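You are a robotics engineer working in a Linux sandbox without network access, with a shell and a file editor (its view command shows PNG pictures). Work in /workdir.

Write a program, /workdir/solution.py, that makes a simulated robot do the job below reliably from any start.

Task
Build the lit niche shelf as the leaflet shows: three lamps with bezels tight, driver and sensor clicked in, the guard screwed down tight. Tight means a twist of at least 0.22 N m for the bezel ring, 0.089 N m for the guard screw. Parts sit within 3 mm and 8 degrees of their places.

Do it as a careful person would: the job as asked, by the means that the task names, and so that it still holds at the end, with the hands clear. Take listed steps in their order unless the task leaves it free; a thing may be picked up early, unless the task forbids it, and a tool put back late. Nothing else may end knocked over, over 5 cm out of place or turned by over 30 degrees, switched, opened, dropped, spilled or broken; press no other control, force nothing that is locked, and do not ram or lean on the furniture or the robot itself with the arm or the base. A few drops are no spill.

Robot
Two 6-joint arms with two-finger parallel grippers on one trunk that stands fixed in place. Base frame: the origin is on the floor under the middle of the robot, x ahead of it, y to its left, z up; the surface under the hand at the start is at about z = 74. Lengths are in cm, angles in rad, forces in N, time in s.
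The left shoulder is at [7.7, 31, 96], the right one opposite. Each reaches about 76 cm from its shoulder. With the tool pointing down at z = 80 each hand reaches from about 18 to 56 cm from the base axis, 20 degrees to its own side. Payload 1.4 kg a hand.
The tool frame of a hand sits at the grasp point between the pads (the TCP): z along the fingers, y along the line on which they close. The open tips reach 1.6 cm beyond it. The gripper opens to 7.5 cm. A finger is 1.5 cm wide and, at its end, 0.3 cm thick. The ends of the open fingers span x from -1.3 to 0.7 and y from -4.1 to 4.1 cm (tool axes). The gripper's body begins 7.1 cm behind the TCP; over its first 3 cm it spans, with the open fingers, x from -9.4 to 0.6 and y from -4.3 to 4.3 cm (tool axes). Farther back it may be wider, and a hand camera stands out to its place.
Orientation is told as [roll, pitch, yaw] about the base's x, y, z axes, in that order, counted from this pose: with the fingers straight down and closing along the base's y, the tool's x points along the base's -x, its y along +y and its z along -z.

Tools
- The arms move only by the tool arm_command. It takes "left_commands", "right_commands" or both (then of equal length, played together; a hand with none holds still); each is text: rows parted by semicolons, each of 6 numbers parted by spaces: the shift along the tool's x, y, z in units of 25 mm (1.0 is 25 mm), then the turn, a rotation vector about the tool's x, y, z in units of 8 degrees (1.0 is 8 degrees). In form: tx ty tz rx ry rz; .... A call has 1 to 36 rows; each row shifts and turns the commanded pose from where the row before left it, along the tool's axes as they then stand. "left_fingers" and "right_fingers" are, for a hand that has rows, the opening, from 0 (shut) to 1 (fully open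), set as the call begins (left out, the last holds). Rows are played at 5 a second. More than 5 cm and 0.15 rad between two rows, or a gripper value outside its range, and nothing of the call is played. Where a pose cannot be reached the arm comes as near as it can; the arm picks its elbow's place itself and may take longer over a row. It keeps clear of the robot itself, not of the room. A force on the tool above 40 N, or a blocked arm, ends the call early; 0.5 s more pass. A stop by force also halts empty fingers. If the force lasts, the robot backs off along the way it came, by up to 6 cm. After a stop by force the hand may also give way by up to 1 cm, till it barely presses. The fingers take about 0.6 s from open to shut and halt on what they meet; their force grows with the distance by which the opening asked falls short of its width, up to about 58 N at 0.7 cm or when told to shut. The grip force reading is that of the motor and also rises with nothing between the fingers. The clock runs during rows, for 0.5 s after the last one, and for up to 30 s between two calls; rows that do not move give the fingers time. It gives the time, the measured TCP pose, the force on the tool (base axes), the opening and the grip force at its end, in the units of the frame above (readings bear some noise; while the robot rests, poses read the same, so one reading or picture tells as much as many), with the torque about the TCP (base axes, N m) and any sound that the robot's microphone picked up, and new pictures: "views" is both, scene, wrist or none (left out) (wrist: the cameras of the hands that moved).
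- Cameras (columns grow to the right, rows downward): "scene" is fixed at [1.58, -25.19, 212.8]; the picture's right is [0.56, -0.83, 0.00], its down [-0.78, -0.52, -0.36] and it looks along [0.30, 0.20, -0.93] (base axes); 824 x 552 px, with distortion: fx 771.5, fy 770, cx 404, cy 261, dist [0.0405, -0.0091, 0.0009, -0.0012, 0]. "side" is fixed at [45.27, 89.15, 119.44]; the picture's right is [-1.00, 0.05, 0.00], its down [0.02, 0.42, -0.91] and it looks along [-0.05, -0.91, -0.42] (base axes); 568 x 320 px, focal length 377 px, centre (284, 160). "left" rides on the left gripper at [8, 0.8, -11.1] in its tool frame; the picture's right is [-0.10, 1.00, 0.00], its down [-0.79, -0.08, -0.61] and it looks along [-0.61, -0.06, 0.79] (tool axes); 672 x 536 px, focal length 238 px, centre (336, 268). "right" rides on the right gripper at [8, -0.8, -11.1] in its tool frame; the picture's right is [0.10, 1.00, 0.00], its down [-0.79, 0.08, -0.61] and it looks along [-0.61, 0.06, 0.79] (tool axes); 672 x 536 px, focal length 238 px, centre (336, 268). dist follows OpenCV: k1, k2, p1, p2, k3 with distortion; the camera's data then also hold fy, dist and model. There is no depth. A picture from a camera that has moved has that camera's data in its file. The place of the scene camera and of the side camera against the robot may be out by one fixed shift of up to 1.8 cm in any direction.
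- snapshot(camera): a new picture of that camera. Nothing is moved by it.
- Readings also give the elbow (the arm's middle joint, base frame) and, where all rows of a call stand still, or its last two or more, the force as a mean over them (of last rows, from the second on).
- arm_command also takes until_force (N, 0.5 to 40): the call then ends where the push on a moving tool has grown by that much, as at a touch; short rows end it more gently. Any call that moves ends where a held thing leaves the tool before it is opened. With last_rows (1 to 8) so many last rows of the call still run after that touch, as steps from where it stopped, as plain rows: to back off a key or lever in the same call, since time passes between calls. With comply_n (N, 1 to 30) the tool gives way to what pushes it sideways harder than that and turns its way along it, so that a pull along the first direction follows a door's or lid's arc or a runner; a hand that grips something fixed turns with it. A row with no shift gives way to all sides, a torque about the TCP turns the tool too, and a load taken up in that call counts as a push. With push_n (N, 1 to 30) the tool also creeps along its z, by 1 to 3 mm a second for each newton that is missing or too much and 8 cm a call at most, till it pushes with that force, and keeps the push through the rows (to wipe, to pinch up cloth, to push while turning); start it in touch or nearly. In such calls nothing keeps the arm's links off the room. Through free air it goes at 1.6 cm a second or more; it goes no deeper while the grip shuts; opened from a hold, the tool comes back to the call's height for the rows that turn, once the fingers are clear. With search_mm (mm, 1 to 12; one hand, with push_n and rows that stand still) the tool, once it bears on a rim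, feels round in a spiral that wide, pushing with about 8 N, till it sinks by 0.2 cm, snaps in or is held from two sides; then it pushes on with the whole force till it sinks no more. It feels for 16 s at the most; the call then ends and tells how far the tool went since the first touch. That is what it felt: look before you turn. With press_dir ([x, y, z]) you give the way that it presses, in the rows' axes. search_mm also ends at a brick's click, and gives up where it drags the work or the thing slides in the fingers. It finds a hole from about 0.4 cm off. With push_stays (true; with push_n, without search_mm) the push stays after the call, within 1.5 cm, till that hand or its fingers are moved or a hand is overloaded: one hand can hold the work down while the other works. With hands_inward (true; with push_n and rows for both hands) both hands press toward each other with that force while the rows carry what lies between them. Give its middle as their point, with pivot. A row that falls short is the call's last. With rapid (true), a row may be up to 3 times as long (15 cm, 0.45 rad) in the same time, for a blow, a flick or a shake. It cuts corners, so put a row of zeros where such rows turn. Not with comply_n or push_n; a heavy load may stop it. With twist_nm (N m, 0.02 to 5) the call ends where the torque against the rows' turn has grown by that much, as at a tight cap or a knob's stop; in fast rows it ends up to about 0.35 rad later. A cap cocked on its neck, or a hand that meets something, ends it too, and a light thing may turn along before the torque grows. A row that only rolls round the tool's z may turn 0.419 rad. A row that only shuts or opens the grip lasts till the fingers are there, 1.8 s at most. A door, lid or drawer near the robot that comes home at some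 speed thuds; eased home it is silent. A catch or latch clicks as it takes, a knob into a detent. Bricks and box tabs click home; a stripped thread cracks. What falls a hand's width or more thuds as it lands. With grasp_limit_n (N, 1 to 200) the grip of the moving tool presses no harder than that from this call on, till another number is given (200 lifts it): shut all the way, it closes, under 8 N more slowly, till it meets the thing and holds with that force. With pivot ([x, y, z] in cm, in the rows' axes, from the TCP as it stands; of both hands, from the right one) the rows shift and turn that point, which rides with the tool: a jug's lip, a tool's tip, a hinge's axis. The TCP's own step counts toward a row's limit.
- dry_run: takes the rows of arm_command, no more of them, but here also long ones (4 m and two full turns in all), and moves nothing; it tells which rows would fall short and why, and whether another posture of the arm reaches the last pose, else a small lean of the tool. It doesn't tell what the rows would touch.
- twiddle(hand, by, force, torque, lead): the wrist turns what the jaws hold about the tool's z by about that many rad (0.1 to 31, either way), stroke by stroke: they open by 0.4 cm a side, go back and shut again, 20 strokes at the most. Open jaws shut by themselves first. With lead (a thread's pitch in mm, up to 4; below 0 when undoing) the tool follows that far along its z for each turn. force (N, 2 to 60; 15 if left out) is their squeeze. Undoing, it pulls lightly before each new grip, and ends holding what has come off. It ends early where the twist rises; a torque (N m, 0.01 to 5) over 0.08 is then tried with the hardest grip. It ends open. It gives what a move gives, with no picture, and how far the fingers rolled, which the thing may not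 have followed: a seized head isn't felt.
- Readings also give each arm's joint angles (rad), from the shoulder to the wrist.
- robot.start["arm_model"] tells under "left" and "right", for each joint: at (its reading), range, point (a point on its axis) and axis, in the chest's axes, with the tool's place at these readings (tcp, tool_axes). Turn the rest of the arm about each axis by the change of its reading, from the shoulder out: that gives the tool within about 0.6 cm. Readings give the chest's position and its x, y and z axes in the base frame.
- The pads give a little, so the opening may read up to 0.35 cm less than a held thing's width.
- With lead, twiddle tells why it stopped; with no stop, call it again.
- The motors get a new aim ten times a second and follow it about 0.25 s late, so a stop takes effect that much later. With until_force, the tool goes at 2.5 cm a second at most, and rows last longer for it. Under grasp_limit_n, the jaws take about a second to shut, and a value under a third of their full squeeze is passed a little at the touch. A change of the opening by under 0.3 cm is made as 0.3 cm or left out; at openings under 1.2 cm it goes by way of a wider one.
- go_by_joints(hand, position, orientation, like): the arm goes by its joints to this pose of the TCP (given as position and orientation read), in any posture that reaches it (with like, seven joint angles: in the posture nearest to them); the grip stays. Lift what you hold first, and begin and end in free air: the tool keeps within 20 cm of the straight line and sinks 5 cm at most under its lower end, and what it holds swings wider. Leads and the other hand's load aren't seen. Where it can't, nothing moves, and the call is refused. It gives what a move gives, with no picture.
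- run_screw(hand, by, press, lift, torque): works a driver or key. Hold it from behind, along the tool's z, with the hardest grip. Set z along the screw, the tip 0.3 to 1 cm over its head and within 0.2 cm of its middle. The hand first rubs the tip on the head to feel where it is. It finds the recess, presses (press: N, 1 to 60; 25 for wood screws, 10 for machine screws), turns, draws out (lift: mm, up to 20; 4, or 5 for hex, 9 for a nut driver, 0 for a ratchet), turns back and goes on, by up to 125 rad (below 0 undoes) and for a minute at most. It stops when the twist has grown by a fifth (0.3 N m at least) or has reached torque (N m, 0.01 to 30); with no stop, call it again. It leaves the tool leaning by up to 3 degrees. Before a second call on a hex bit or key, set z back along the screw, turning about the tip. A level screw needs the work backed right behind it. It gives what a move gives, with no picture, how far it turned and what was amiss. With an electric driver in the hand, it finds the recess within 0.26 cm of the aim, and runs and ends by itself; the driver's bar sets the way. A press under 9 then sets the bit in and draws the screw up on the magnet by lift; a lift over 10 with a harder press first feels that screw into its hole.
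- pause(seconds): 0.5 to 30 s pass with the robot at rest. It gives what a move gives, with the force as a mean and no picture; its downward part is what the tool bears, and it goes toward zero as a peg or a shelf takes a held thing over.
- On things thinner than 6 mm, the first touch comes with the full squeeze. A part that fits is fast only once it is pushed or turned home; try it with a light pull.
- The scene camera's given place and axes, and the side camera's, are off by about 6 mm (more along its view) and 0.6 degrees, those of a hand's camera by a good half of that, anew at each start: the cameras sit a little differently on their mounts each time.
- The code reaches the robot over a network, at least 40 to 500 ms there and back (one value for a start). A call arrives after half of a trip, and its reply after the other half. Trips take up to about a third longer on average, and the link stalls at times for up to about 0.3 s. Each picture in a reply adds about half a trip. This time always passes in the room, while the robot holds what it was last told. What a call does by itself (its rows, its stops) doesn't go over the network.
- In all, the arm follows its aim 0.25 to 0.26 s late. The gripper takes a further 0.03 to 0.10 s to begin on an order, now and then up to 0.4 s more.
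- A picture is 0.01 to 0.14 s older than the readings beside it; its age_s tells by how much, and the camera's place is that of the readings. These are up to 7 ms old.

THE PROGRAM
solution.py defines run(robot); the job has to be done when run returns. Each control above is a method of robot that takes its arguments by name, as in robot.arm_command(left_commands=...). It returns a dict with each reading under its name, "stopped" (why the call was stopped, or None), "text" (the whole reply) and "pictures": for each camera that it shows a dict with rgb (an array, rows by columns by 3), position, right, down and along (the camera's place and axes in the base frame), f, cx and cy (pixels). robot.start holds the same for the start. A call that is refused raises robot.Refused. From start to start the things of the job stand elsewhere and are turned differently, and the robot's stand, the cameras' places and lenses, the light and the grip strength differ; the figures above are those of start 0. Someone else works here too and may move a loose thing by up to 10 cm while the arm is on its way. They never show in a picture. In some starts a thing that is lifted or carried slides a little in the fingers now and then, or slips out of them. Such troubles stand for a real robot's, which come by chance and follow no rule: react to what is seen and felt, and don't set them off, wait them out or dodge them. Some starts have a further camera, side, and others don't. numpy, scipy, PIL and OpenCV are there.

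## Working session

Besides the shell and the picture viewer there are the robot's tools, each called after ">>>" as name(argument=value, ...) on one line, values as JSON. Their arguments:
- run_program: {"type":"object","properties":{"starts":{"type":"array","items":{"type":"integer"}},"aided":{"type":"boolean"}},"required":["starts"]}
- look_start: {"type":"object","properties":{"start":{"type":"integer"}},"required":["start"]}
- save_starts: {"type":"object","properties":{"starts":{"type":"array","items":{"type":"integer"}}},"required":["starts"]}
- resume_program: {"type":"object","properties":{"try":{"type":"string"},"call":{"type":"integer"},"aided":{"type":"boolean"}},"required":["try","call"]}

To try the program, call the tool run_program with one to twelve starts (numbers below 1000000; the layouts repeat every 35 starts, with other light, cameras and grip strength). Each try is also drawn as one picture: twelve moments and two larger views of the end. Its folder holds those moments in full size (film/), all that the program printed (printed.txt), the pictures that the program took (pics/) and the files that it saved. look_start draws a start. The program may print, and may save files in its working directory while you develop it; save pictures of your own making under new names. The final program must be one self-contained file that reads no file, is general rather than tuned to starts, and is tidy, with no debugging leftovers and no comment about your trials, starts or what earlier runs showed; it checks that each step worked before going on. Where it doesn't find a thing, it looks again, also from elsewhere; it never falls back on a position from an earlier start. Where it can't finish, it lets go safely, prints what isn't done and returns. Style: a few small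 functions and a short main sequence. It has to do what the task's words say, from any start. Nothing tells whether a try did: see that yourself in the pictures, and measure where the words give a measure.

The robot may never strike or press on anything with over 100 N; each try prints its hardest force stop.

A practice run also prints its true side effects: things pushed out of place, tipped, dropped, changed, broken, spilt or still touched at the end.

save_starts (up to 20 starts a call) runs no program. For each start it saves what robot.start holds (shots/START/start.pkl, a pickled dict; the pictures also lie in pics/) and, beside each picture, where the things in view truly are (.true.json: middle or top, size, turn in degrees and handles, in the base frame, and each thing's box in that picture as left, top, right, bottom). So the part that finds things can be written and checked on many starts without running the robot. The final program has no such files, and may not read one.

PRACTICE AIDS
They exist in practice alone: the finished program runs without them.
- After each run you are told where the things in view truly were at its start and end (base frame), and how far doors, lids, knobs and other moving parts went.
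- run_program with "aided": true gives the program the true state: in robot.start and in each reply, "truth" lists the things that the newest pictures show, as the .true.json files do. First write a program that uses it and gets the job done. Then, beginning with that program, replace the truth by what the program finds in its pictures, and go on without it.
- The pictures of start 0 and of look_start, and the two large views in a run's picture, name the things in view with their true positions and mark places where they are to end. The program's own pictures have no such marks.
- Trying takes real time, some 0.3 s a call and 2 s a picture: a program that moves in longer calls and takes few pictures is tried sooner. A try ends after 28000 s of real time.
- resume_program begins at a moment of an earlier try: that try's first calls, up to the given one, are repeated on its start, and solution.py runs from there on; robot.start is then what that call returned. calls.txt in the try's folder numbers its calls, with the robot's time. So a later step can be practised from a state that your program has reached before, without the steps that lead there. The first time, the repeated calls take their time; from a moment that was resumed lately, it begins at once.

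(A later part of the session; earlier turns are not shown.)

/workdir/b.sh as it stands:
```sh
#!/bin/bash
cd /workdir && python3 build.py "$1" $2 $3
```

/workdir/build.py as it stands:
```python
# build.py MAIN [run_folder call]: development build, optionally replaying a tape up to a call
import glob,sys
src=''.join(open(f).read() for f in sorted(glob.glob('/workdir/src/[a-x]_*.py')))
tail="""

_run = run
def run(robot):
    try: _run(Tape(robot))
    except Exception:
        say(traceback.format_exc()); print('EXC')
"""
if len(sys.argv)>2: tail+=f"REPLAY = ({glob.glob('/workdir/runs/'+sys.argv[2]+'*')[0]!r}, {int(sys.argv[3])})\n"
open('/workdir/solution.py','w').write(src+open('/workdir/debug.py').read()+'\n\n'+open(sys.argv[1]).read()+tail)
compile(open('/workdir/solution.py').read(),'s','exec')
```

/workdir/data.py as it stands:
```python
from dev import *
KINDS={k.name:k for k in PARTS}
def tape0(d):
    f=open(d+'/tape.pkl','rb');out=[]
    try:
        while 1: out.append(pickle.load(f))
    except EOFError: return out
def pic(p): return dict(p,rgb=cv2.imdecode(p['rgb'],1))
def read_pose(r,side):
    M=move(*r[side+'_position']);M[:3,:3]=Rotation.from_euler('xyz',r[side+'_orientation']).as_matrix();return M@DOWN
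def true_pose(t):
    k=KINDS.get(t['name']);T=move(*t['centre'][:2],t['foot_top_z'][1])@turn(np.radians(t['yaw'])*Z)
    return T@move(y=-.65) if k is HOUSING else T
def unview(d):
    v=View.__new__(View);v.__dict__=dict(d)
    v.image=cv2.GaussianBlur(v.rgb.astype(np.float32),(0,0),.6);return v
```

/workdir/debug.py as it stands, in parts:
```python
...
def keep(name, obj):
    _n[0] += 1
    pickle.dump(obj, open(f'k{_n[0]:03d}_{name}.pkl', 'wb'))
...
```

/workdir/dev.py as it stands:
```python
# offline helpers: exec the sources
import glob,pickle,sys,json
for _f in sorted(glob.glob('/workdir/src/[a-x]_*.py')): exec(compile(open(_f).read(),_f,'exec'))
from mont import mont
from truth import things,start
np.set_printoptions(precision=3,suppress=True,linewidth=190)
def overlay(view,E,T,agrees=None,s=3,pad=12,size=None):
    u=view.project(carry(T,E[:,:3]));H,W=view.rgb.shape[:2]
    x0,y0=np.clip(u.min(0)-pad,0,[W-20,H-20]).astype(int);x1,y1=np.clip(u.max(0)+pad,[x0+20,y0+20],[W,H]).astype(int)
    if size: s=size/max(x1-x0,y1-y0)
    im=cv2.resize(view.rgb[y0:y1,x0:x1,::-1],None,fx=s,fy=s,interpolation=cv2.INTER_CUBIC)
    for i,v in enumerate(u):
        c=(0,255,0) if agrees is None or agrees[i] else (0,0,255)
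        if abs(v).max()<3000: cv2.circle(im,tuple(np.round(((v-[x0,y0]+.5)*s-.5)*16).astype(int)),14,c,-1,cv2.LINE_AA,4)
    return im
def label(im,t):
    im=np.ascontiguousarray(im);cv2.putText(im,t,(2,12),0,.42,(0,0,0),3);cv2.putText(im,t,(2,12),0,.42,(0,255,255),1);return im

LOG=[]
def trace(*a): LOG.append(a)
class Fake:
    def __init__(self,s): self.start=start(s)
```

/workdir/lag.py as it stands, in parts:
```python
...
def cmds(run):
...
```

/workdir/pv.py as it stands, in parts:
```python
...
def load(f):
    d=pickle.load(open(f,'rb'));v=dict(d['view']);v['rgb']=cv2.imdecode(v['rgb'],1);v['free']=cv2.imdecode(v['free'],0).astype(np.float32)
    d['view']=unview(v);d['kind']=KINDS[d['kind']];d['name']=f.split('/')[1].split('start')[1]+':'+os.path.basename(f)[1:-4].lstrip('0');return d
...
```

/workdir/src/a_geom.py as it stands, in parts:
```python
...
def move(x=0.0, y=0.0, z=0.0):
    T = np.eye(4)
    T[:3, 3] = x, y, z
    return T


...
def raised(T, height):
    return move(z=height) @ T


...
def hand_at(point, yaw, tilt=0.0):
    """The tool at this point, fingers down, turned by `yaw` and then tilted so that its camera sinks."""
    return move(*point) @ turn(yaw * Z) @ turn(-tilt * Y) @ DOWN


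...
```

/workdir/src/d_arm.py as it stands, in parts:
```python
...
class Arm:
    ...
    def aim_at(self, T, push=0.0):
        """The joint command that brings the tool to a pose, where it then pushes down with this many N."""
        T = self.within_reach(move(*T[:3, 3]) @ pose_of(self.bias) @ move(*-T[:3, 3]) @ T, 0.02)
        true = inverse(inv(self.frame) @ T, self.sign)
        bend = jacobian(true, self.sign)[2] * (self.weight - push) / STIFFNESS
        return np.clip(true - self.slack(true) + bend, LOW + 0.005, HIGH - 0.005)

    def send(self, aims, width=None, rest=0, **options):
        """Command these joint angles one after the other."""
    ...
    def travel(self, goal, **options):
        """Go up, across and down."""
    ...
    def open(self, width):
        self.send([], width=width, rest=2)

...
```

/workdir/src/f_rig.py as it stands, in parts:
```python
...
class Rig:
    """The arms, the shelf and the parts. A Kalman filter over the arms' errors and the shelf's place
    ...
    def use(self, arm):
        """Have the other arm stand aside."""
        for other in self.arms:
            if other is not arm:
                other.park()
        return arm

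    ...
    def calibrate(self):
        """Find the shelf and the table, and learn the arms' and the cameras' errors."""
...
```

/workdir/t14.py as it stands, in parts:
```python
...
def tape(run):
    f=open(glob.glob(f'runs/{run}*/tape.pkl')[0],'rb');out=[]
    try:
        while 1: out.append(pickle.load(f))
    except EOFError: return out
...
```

View /workdir/v/a.png

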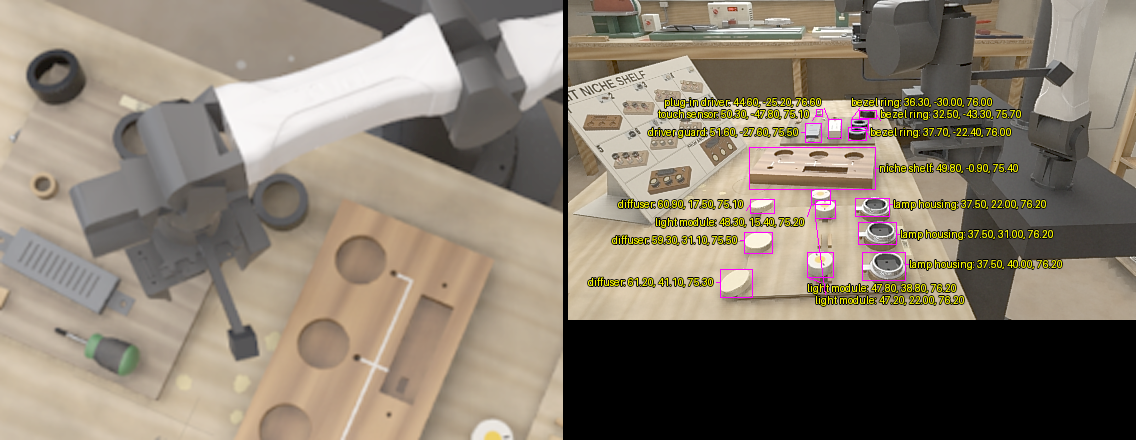

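```bash
cd /workdir && cat >> data.py <<'EOF'
class Played:
    """offline robot that serves a tape"""
    Refused=KeyError
    def __init__(self,run):
        self.tape=tape0(glob.glob('runs/'+run)[0]);self.n=0;self.start=self.serve('start')
    def serve(self,name):
        was,a,r=self.tape[self.n];assert was==name,(was,name,self.n);self.n+=1
        return dict(r,pictures={c:pic(p) for c,p in r.get('pictures',{}).items()})
    def __getattr__(self,name): return lambda **a:self.serve(name)
EOF
python3 - <<'EOF'
from data import *
for s in (0,5,16,20):
    rig=Rig(Played(f'033_start{s}'));rig.calibrate();print(s,rig.state[:11],rig.state[11:22])
from lag import cmds
for i,s,P,q,r,a in cmds('034_start20'):
    if i in(1,3,4,43): print(i,s,q,(P[-1]-q)*1000,r[s+'_ft_torque'])
for i,s,P,q,r,a in cmds('033_start20'):
    if s=='left' and i<12 : print(i,s,q,(P[-1]-q)*1000,r[s+'_ft_torque'],r[s+'_contact_force'])
EOF
cat runs/032_start20/out.txt | cut -c1-150 | head -40
```

```text
0 [ 0.003  0.008 -0.001  0.036  0.028  0.03   0.775 -0.195  0.16   0.002 -0.011] [ 0.001  0.007  0.     0.023  0.021  0.013  0.489  0.21   0.215 -0.001 -0.012]
5 [ 0.002  0.009 -0.004  0.057  0.016  0.027  1.163 -0.064  0.114  0.002 -0.01 ] [-0.007  0.006  0.001  0.01  -0.032 -0.044  0.405 -0.209  0.244  0.001 -0.011]
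16 [ 0.008  0.005  0.     0.005  0.03  -0.047 -0.02  -0.374  0.319  0.    -0.013] [-0.001  0.007  0.001  0.028 -0.016 -0.044  0.725  0.04   0.253 -0.    -0.011]
20 [-0.008  0.016 -0.005  0.133 -0.019  0.02   2.904  0.076 -0.28   0.003 -0.006] [-0.004  0.005 -0.001  0.001 -0.006  0.045 -0.1   -0.473  0.157  0.    -0.013]
1 left [-0.872  0.137  1.914  1.088  1.583 -0.074] [-1.403  3.724  0.627  2.557 -2.518  0.637] [-0.01, -0.06, -0.06]
3 left [0.517 0.535 1.62  0.986 1.564 0.218] [ -6.288  12.818 -10.754   2.871   1.123  -7.324] [0.02, 0.04, 0.03]
4 left [0.51  0.536 1.605 0.993 1.563 0.212] [-1.629 11.306  4.443 -2.598  1.43  -3.661] [0.01, 0.05, -0.01]
43 left [0.515 0.558 1.608 0.979 1.567 0.218] [ -0.391   1.108  10.813 -10.819  -2.166  -3.421] [0.03, 0.06, -0.02]
1 left [-0.872  0.135  1.913  1.091  1.581 -0.078] [-1.733  5.443  1.528 -0.176 -0.513  4.306] [-0.06, -0.01, -0.05] [1.5, 3.4, 1.1]
4 left [ 0.466  1.057  0.743  1.245  1.569 -0.   ] [-2.832  0.845  5.582 43.317 -3.487 -1.579] [-0.1, -0.23, 0.04] [-3.7, 1.3, -1.3]
5 left [ 0.466  1.057  0.743  1.245  1.569 -0.   ] [-2.832  0.837  5.994 42.913 -3.487 -1.579] [-0.12, -0.21, 0.01] [-3.0, 0.1, -0.7]
6 left [ 0.535  0.887  1.036  1.029  1.543 -0.656] [-0.223 -6.757 -0.385 -3.229 -4.955 -7.674] [-0.02, 0.05, -0.01] [2.6, -1.5, 0.0]
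7 left [ 0.535  0.887  1.036  1.029  1.543 -0.656] [-0.223 -6.698 -0.094 -3.579 -4.955 -7.674] [0.03, 0.05, 0.0] [1.7, -1.5, 0.4]
8 left [0.45  0.862 1.082 1.008 1.624 0.656] [-0.121 -4.189 -2.598  2.022  3.39   5.263] [-0.03, -0.02, -0.02] [0.3, -0.6, 0.3]
9 left [0.45  0.862 1.082 1.008 1.624 0.656] [-0.121 -4.189 -2.598  2.022  3.39   5.263] [-0.01, 0.0, -0.05] [0.6, -1.1, 0.5]
10 left [-0.958  0.084  1.994  0.937  1.592 -0.181] [  3.015 -10.105  15.152 -15.138  -0.14    4.458] [-0.05, 0.02, 0.01] [1.4, 1.7, 1.1]
11 left [-0.957  0.07   1.982  0.963  1.592 -0.182] [ 2.344 -6.08  -2.683 -0.32   0.197  5.755] [0.05, 0.02, -0.02] [1.1, -0.3, -0.7]
   1 jump aim [0.7 1.2 0.7] lag [  6. -27.  17.] err [-3. -4.] [-0.3, 0.0, -0.5]
   2 move aim [0.95 0.9  0.7 ] lag [  8. -11.   6.] err [-0.  1.] [-9.4, -0.8, -0.8]
   3     pause aim [0.95 0.9  0.7 ] lag [  8. -10.   5.] err [-0.  2.] [-2.5, 0.6, -0.4]
   4     pause aim [0.95 0.9  0.7 ] lag [  8. -10.   5.] err [-0.  2.] [-3.3, -0.2, -0.7]
   5     zero aim [0.95 0.9  0.7 ] lag [ 8. -9.  5.] err [-0.  2.] [-3.0, -0.4, 0.1]
   6 move aim [1.03 0.75 0.7 ] lag [  8. -11.   9.] err [0. 2.] [-13.2, -0.9, -0.9]
   7     pause aim [1.03 0.75 0.7 ] lag [ 8. -5.  7.] err [1. 4.] [-4.0, -0.8, 0.4]
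   8     pause aim [1.03 0.75 0.7 ] lag [ 8. -5.  7.] err [1. 4.] [-3.9, 0.8, 0.1]
   9     zero aim [1.03 0.75 0.7 ] lag [ 8. -5.  7.] err [1. 4.] [-3.6, -0.7, 0.3]
  10 move aim [1.09 0.65 0.7 ] lag [  5. -21.  12.] err [-1. -3.] [-9.8, -0.8, -0.1]
  11     pause aim [1.09 0.65 0.7 ] lag [  4. -24.  10.] err [-2. -6.] [-8.0, -0.2, -2.2]
  12     pause aim [1.09 0.65 0.7 ] lag [  4. -24.   9.] err [-2. -5.] [-7.6, -0.7, -1.7]
  13     zero aim [1.09 0.65 0.7 ] lag [  3. -21.   8.] err [-2. -5.] [-7.9, -0.5, -1.5]
  14 move aim [1.13 0.57 0.7 ] lag [ 24. -72.  17.] err [ -8. -10.] [-10.2, 0.6, -3.8]
  15     pause aim [1.13 0.57 0.7 ] lag [ 16. -77.   5.] err [-12. -18.] [-27.1, -1.3, -6.3]
  16     pause aim [1.13 0.57 0.7 ] lag [ 16. -77.   5.] err [-12. -18.] [-27.6, -1.0, -6.1]
  17     zero aim [1.13 0.57 0.7 ] lag [ 16. -77.   5.] err [-12. -18.] [-27.2, -1.1, -6.5]
  18    ! 108.5 left ['stops so far: 1, the hardest at 40 N', 'stopped in row 2 (left hand): the force on the tool passed its limit at 40 N (the readi
  18 STOP aim [1.16 0.64 0.72] lag [0. 0. 0.] err [0. 0.] [-1.5, 0.2, -1.4]
  19 jump aim [0.7 1.2 1.1] lag [-16.  14. -20.] err [-2. -3.] [8.6, 1.0, 1.4]
  20    ! 112.8 left ['stops so far: 1, the hardest at 40 N']
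  20 move aim [0.85 0.9  1.1 ] lag [-1. 11. -7.] err [1. 2.] [7.6, -0.4, 1.9]
  21     pause aim [0.85 0.9  1.1 ] lag [ -3.  14. -10.] err [1. 2.] [2.5, -0.5, 0.1]
  22     pause aim [0.85 0.9  1.1 ] lag [-3. 14. -9.] err [1. 2.] [1.2, 0.6, 0.5]
  23    ! 116.4 left ['stops so far: 1, the hardest at 40 N']
  23     zero aim [0.85 0.9  1.1 ] lag [-3. 14. -9.] err [1. 2.] [1.3, 0.0, 0.0]
  24    ! 118.0 left ['stops so far: 1, the hardest at 40 N']
  24 move aim [0.93 0.75 1.1 ] lag [ 6. -8.  8.] err [1. 1.] [-7.6, -0.4, -2.2]
  25     pause aim [0.93 0.75 1.1 ] lag [  8. -10.   9.] err [1. 1.] [-2.8, -0.3, -0.3]
  26     pause aim [0.93 0.75 1.1 ] lag [ 7. -8.  9.] err [1. 1.] [-3.2, -0.7, 0.3]
  27    ! 121.6 left ['stops so far: 1, the hardest at 40 N']
  27     zero aim [0.93 0.75 1.1 ] lag [ 7. -8.  9.] err [1. 1.] [-2.5, -0.2, -0.4]
  28    ! 122.9 left ['stops so far: 1, the hardest at 40 N']
  28 move aim [0.99 0.65 1.1 ] lag [ 8. -9.  9.] err [1. 2.] [-11.0, -0.2, -2.3]
  29     pause aim [0.99 0.65 1.1 ] lag [  8. -14.   6.] err [-1. -0.] [-7.2, -0.1, -1.2]
  30     pause aim [0.99 0.65 1.1 ] lag [  6. -12.   5.] err [-1.  0.] [-7.6, -0.7, -1.5]
  31    ! 126.4 left ['stops so far: 1, the hardest at 40 N']
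  31     zero aim [0.99 0.65 1.1 ] lag [  6. -11.   4.] err [-1.  0.] [-7.0, -0.6, -2.8]
  32    ! 127.7 left ['stops so far: 1, the hardest at 40 N']
  32 move aim [1.03 0.57 1.1 ] lag [ 11. -48.  11.] err [-6. -8.] [-25.8, -2.1, -9.4]
```

```bash
cd /workdir
cat > x13.py <<'EOF'
def run(robot):
    rig=Rig(robot);rig.use(None);rng=np.random.default_rng(1);log=[]
    D=np.array([6,10,12,10,8,6])/1000
    for arm,pose in ((rig.arms[0],hand_at([34,8,80+3],-2.3,-.5)),(rig.arms[1],hand_at([41,-3,83],.7)),(rig.arms[1],hand_at([43,8,83],.8,.35))):
        rig.use(arm).travel(pose)
        for name in ('v1','v2','v3','v4','v5'):
            arm.bias=np.zeros(6)
            for k in range(4):
                G=move(*rng.normal(0,.12,3))@pose;a=arm.aim_at(G);s=np.array([1,1,1,-1,1,1])
                zs={'v1':(4,4,3.2,2.4,1.8,1.3,.9,.6,.3,0),'v2':(3,3,2.4,1.8,1.3,.9,.6,.4,.2,.1,0),'v3':np.r_[3,3,np.linspace(2.6,0,14)],'v4':np.r_[2,2,np.linspace(1.8,0,19)],'v5':np.r_[4,np.linspace(4,0,11)]}[name]
                arm.send([a-s*D*z for z in zs],rest=1);e1=(arm.pose-G)[:3,3];l1=arm.aim-arm.q
                arm.send([arm.aim_at(raised(G,-z)) for z in (.2,.4,.6)],rest=1);e2=(arm.pose-raised(G,-.6))[:3,3]
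                log.append((name,pose,s,e1,l1,e2,arm.aim-arm.q,arm.q))
    keep('log',log)
EOF
./b.sh x13.py
```

```text
(no output)
```

>>> run_program(starts=[0,5,16], aided=true)

```text
start 0: the program ran to its end; ended at 355 s after 129 calls; force stops 0; side effects: none; picture: runs/035_start0/film.png
truly, at the start (base frame, cm): niche shelf middle [49.8, -0.9, 75.4], turned -8.0 degrees; lamp housing middle [37.5, 40.0, 76.2], turned -90.0 degrees; light module middle [47.8, 38.8, 76.2], turned 115.0 degrees; diffuser middle [61.2, 41.1, 75.3], turned -63.0 degrees; lamp housing middle [37.5, 31.0, 76.2], turned -90.0 degrees; light module middle [48.3, 15.4, 75.2], turned 24.0 degrees; diffuser middle [59.3, 31.1, 75.5], turned 105.0 degrees; lamp housing middle [37.5, 22.0, 76.2], turned -90.0 degrees; light module middle [47.2, 22.0, 76.2], turned -90.0 degrees; diffuser middle [60.9, 17.5, 75.1], turned -72.0 degrees; driver guard middle [51.6, -27.6, 75.5], turned -93.0 degrees; bezel ring middle [37.7, -22.4, 76.0], turned 82.0 degrees; bezel ring middle [36.3, -30.0, 76.0], turned -93.0 degrees; bezel ring middle [32.5, -43.3, 75.7], turned -165.0 degrees; plug-in driver middle [44.6, -25.2, 76.6], turned -93.0 degrees; touch sensor middle [50.3, -47.8, 75.1], turned 146.0 degrees
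truly, at the end (base frame, cm): niche shelf middle [49.8, -0.9, 75.4], turned -8.0 degrees; lamp housing middle [37.5, 40.0, 76.2], turned -90.0 degrees; light module middle [47.8, 38.8, 76.2], turned 115.0 degrees; diffuser middle [61.2, 41.1, 75.3], turned -63.0 degrees; lamp housing middle [37.5, 31.0, 76.2], turned -90.0 degrees; light module middle [48.3, 15.4, 75.2], turned 24.0 degrees; diffuser middle [59.3, 31.1, 75.5], turned 105.0 degrees; lamp housing middle [37.5, 22.0, 76.2], turned -90.0 degrees; light module middle [47.2, 22.0, 76.2], turned -90.0 degrees; diffuser middle [60.9, 17.5, 75.1], turned -72.0 degrees; driver guard middle [51.6, -27.6, 75.5], turned -93.0 degrees; bezel ring middle [37.7, -22.4, 76.0], turned 82.0 degrees; bezel ring middle [36.3, -30.0, 76.0], turned -93.0 degrees; bezel ring middle [32.5, -43.3, 75.7], turned -165.0 degrees; plug-in driver middle [44.6, -25.2, 76.6], turned -93.0 degrees; touch sensor middle [50.3, -47.8, 75.1], turned 146.0 degrees

start 5: the program ran to its end; ended at 341 s after 129 calls; force stops 0; side effects: none; picture: runs/035_start5/film.png
truly, at the start (base frame, cm): niche shelf middle [58.1, -3.7, 75.4], turned -171.0 degrees; lamp housing middle [40.8, 39.7, 76.2], turned -86.0 degrees; light module middle [55.2, 43.3, 76.1], turned 122.0 degrees; diffuser middle [75.5, 28.8, 74.6], turned -18.0 degrees; lamp housing middle [41.4, 30.7, 76.2], turned -86.0 degrees; light module middle [51.2, 31.4, 76.2], turned -86.0 degrees; diffuser middle [59.1, 32.0, 75.5], turned -86.0 degrees; lamp housing middle [42.1, 21.8, 76.2], turned -86.0 degrees; light module middle [51.8, 22.5, 76.2], turned -86.0 degrees; diffuser middle [66.2, 17.4, 74.6], turned -51.0 degrees; driver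 guard middle [56.3, -27.7, 75.5], turned -90.0 degrees; bezel ring middle [41.1, -22.0, 76.0], turned -90.0 degrees; bezel ring middle [41.2, -31.0, 76.0], turned -90.0 degrees; bezel ring middle [36.5, -44.0, 75.7], turned 21.0 degrees; plug-in driver middle [49.1, -25.7, 76.6], turned -90.0 degrees; touch sensor middle [47.8, -42.1, 76.0], turned 51.0 degrees
truly, at the end (base frame, cm): niche shelf middle [58.1, -3.7, 75.4], turned -171.0 degrees; lamp housing middle [40.8, 39.7, 76.2], turned -86.0 degrees; light module middle [55.2, 43.3, 76.1], turned 122.0 degrees; diffuser middle [75.5, 28.8, 74.6], turned -18.0 degrees; lamp housing middle [41.4, 30.7, 76.2], turned -86.0 degrees; light module middle [51.2, 31.4, 76.2], turned -86.0 degrees; diffuser middle [59.1, 32.0, 75.5], turned -86.0 degrees; lamp housing middle [42.1, 21.8, 76.2], turned -86.0 degrees; light module middle [51.8, 22.5, 76.2], turned -86.0 degrees; diffuser middle [66.2, 17.4, 74.6], turned -51.0 degrees; driver guard middle [56.3, -27.7, 75.5], turned -90.0 degrees; bezel ring middle [41.1, -22.0, 76.0], turned -90.0 degrees; bezel ring middle [41.2, -31.0, 76.0], turned -90.0 degrees; bezel ring middle [36.5, -44.0, 75.7], turned 21.0 degrees; plug-in driver middle [49.1, -25.7, 76.6], turned -90.0 degrees; touch sensor middle [47.8, -42.1, 76.0], turned 51.0 degrees

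start 16: the program ran to its end; ended at 353 s after 129 calls; force stops 0; side effects: none; picture: runs/035_start16/film.png
truly, at the start (base frame, cm): niche shelf middle [33.7, 4.5, 75.4], turned -88.0 degrees; lamp housing middle [27.3, 47.6, 76.2], turned -90.0 degrees; light module middle [38.0, 45.5, 76.1], turned 177.0 degrees; diffuser middle [52.2, 43.3, 75.1], turned -137.0 degrees; lamp housing middle [27.3, 38.7, 76.2], turned -90.0 degrees; light module middle [37.1, 38.7, 76.2], turned -90.0 degrees; diffuser middle [45.1, 38.7, 75.5], turned -90.0 degrees; lamp housing middle [27.4, 29.7, 76.2], turned -90.0 degrees; light module middle [37.1, 29.7, 76.2], turned -90.0 degrees; diffuser middle [49.3, 26.3, 75.2], turned -125.0 degrees; driver guard middle [41.2, -25.5, 75.5], turned -89.0 degrees; bezel ring middle [26.0, -17.0, 76.0], turned -90.0 degrees; bezel ring middle [26.0, -26.0, 76.0], turned -90.0 degrees; bezel ring middle [27.9, -34.4, 76.0], turned -167.0 degrees; plug-in driver middle [34.0, -20.8, 76.6], turned -90.0 degrees; touch sensor middle [41.3, -37.6, 76.0], turned -137.0 degrees
truly, at the end (base frame, cm): niche shelf middle [33.7, 4.5, 75.4], turned -88.0 degrees; lamp housing middle [27.3, 47.6, 76.2], turned -90.0 degrees; light module middle [38.0, 45.5, 76.1], turned 177.0 degrees; diffuser middle [52.2, 43.3, 75.1], turned -137.0 degrees; lamp housing middle [27.3, 38.7, 76.2], turned -90.0 degrees; light module middle [37.1, 38.7, 76.2], turned -90.0 degrees; diffuser middle [45.1, 38.7, 75.5], turned -90.0 degrees; lamp housing middle [27.4, 29.7, 76.2], turned -90.0 degrees; light module middle [37.1, 29.7, 76.2], turned -90.0 degrees; diffuser middle [49.3, 26.3, 75.2], turned -125.0 degrees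; driver guard middle [41.2, -25.5, 75.5], turned -89.0 degrees; bezel ring middle [26.0, -17.0, 76.0], turned -90.0 degrees; bezel ring middle [26.0, -26.0, 76.0], turned -90.0 degrees; bezel ring middle [27.9, -34.4, 76.0], turned -167.0 degrees; plug-in driver middle [34.0, -20.8, 76.6], turned -90.0 degrees; touch sensor middle [41.3, -37.6, 76.0], turned -137.0 degrees
```

```bash
cd /workdir && python3 - <<'EOF'
from data import *
np.set_printoptions(precision=1,suppress=True,linewidth=200,formatter={'float':lambda v:f'{v:5.2f}'})
R={}
for f in sorted(glob.glob('runs/035*/k*log.pkl')):
    L=pickle.load(open(f,'rb'))
    for i in range(0,len(L),4):
        g=L[i:i+4];A=lambda k:np.array([x[k] for x in g])
        R.setdefault((g[0][0],i//20),[]).append(np.r_[A(3).var(0,ddof=1)*100,A(5).var(0,ddof=1)*100,A(3).mean(0)*10,(A(5)-A(3)).mean(0)*10,A(4).mean(0)*1000])
for k in sorted(R): v=np.mean(R[k],0);print(k,np.sqrt(v[:3]),np.sqrt(v[3:6]),'mean',v[6:9],'drift',v[9:12],'lag',v[12:])
for n in('v1','v2','v3','v4','v5'): print(n,np.sqrt(np.mean([R[n,p] for p in range(3)],(0,1))[:6]))
EOF
```

```text
('v1', 0) [ 0.46  0.81  0.57] [ 0.42  0.59  0.61] mean [ 0.72 -0.18  0.81] drift [-0.07  0.23  0.37] lag [ 4.27  4.39  1.10  0.20  6.92  3.56]
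('v1', 1) [ 0.53  0.55  0.97] [ 0.61  0.54  0.63] mean [ 0.59 -0.69  1.72] drift [ 0.13  0.49  0.81] lag [ 2.35  7.23 -5.97  3.34  2.99  3.90]
('v1', 2) [ 0.69  0.62  1.21] [ 0.42  0.65  0.82] mean [ 1.76  2.04  5.97] drift [ 0.14  0.06  0.56] lag [ 1.79  2.37 17.62 -9.72  6.99  3.39]
('v2', 0) [ 0.57  0.75  0.42] [ 0.65  0.25  0.76] mean [ 0.99 -0.11  0.63] drift [-0.21  0.20  0.14] lag [ 5.01  3.38  1.78  0.36  6.70  4.14]
('v2', 1) [ 0.71  0.45  0.55] [ 0.28  0.56  1.00] mean [ 0.53  0.10  2.38] drift [ 0.29  0.12  0.60] lag [ 2.08  6.77 -2.25  1.13  2.64  2.46]
('v2', 2) [ 0.41  0.61  1.67] [ 0.76  0.61  1.33] mean [ 1.61  1.51  4.97] drift [ 0.27  0.00  1.07] lag [ 4.26  1.42 15.76 -9.20 10.45  5.23]
('v3', 0) [ 0.62  0.61  0.48] [ 0.50  0.52  0.67] mean [ 0.68 -0.00  0.32] drift [-0.03  0.29  0.09] lag [ 6.08  5.99 -2.14  4.81  9.61  3.42]
('v3', 1) [ 1.09  0.62  1.28] [ 0.81  0.42  1.23] mean [ 1.96 -0.57  3.55] drift [-0.02  0.17  0.76] lag [ 4.23  4.78  6.24 -4.61  4.19  7.95]
('v3', 2) [ 1.18  1.06  2.12] [ 0.80  0.88  1.06] mean [ 1.22 -0.21  4.56] drift [ 0.27  0.16  1.01] lag [ 4.37  9.51 -1.13 -0.58  9.86  5.64]
('v4', 0) [ 0.42  1.02  0.56] [ 0.82  0.64  0.69] mean [ 0.11 -0.06 -0.64] drift [-0.02 -0.18  0.44] lag [ 3.91  2.98 -1.68  4.50 10.35  1.16]
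('v4', 1) [ 0.85  1.07  0.91] [ 0.47  1.12  1.00] mean [ 1.70  2.04  5.00] drift [-0.22 -0.12  0.48] lag [ 1.04  2.34 17.24 -10.08  6.68  6.01]
('v4', 2) [ 0.70  0.63  1.04] [ 0.62  0.42  0.95] mean [ 0.49 -1.14  3.71] drift [ 0.06 -0.05  1.38] lag [ 5.34 13.85 -12.53  5.11 11.93  7.75]
('v5', 0) [ 0.57  0.74  0.76] [ 0.41  0.51  0.61] mean [-0.20 -0.23 -1.08] drift [ 0.04  0.08  0.02] lag [ 3.49  2.79 -2.41  5.30 12.31  2.59]
('v5', 1) [ 0.58  0.69  0.60] [ 0.71  0.64  1.10] mean [ 1.37  2.46  4.90] drift [ 0.28  0.36  1.16] lag [ 0.74 -0.10 21.14 -13.22  8.53  5.21]
('v5', 2) [ 0.82  0.66  1.30] [ 0.63  0.48  1.20] mean [ 0.27 -1.68  4.43] drift [ 0.13  0.14  0.65] lag [ 6.71 18.17 -17.83  6.70 13.69 11.52]
v1 [ 0.57  0.67  0.95  0.49  0.59  0.70]
v2 [ 0.58  0.62  1.04  0.60  0.50  1.06]
v3 [ 1.00  0.79  1.45  0.72  0.64  1.01]
v4 [ 0.68  0.93  0.86  0.65  0.78  0.89]
v5 [ 0.67  0.70  0.93  0.60  0.55  1.01]
```

```bash
cd /workdir && ls && wc -l src/*.py
```

```text
b.sh
base0.py
build.py
cal1.pkl
cal1.py
cal2.py
crop.py
data.py
debug.py
dev.py
edge0.py
fing.py
fing2.py
kin.pkl
kin0.py
kv.py
lag.py
layouts.pkl
mont.py
o.sh
pics
pv.py
runs
shots
solution.py
src
src_old
start0
stiff.py
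t1.py
t10.py
t11.py
t12.py
t13.py
t14.py
t15.py
t16.py
t17.py
t18.py
t19.py
t2.py
t20.py
t21.py
t22.py
t23.py
t24.py
t25.py
t26.py
t27.py
t28.py
t29.py
t3.py
t30.py
t31.py
t32.py
t33.py
t34.py
t35.py
t36.py
t4.py
t5.py
t6.py
t7.py
t8.py
t9.py
truth.py
v
views.pkl
vis0.py
x1.py
x10.py
x11.py
x12.py
x13.py
x2.py
x3.py
x4.py
x5.py
x6.py
x7.py
x8.py
x9.py
x9base.py
xcommon.py
y1.py
y2.py
  157 src/a_geom.py
  184 src/b_vision.py
  185 src/c_models.py
  220 src/d_arm.py
  143 src/e_scene.py
  164 src/f_rig.py
  139 src/g_parts.py
  109 src/h_plan.py
  204 src/i_skills.py
  101 src/j_main.py
 1606 total
```

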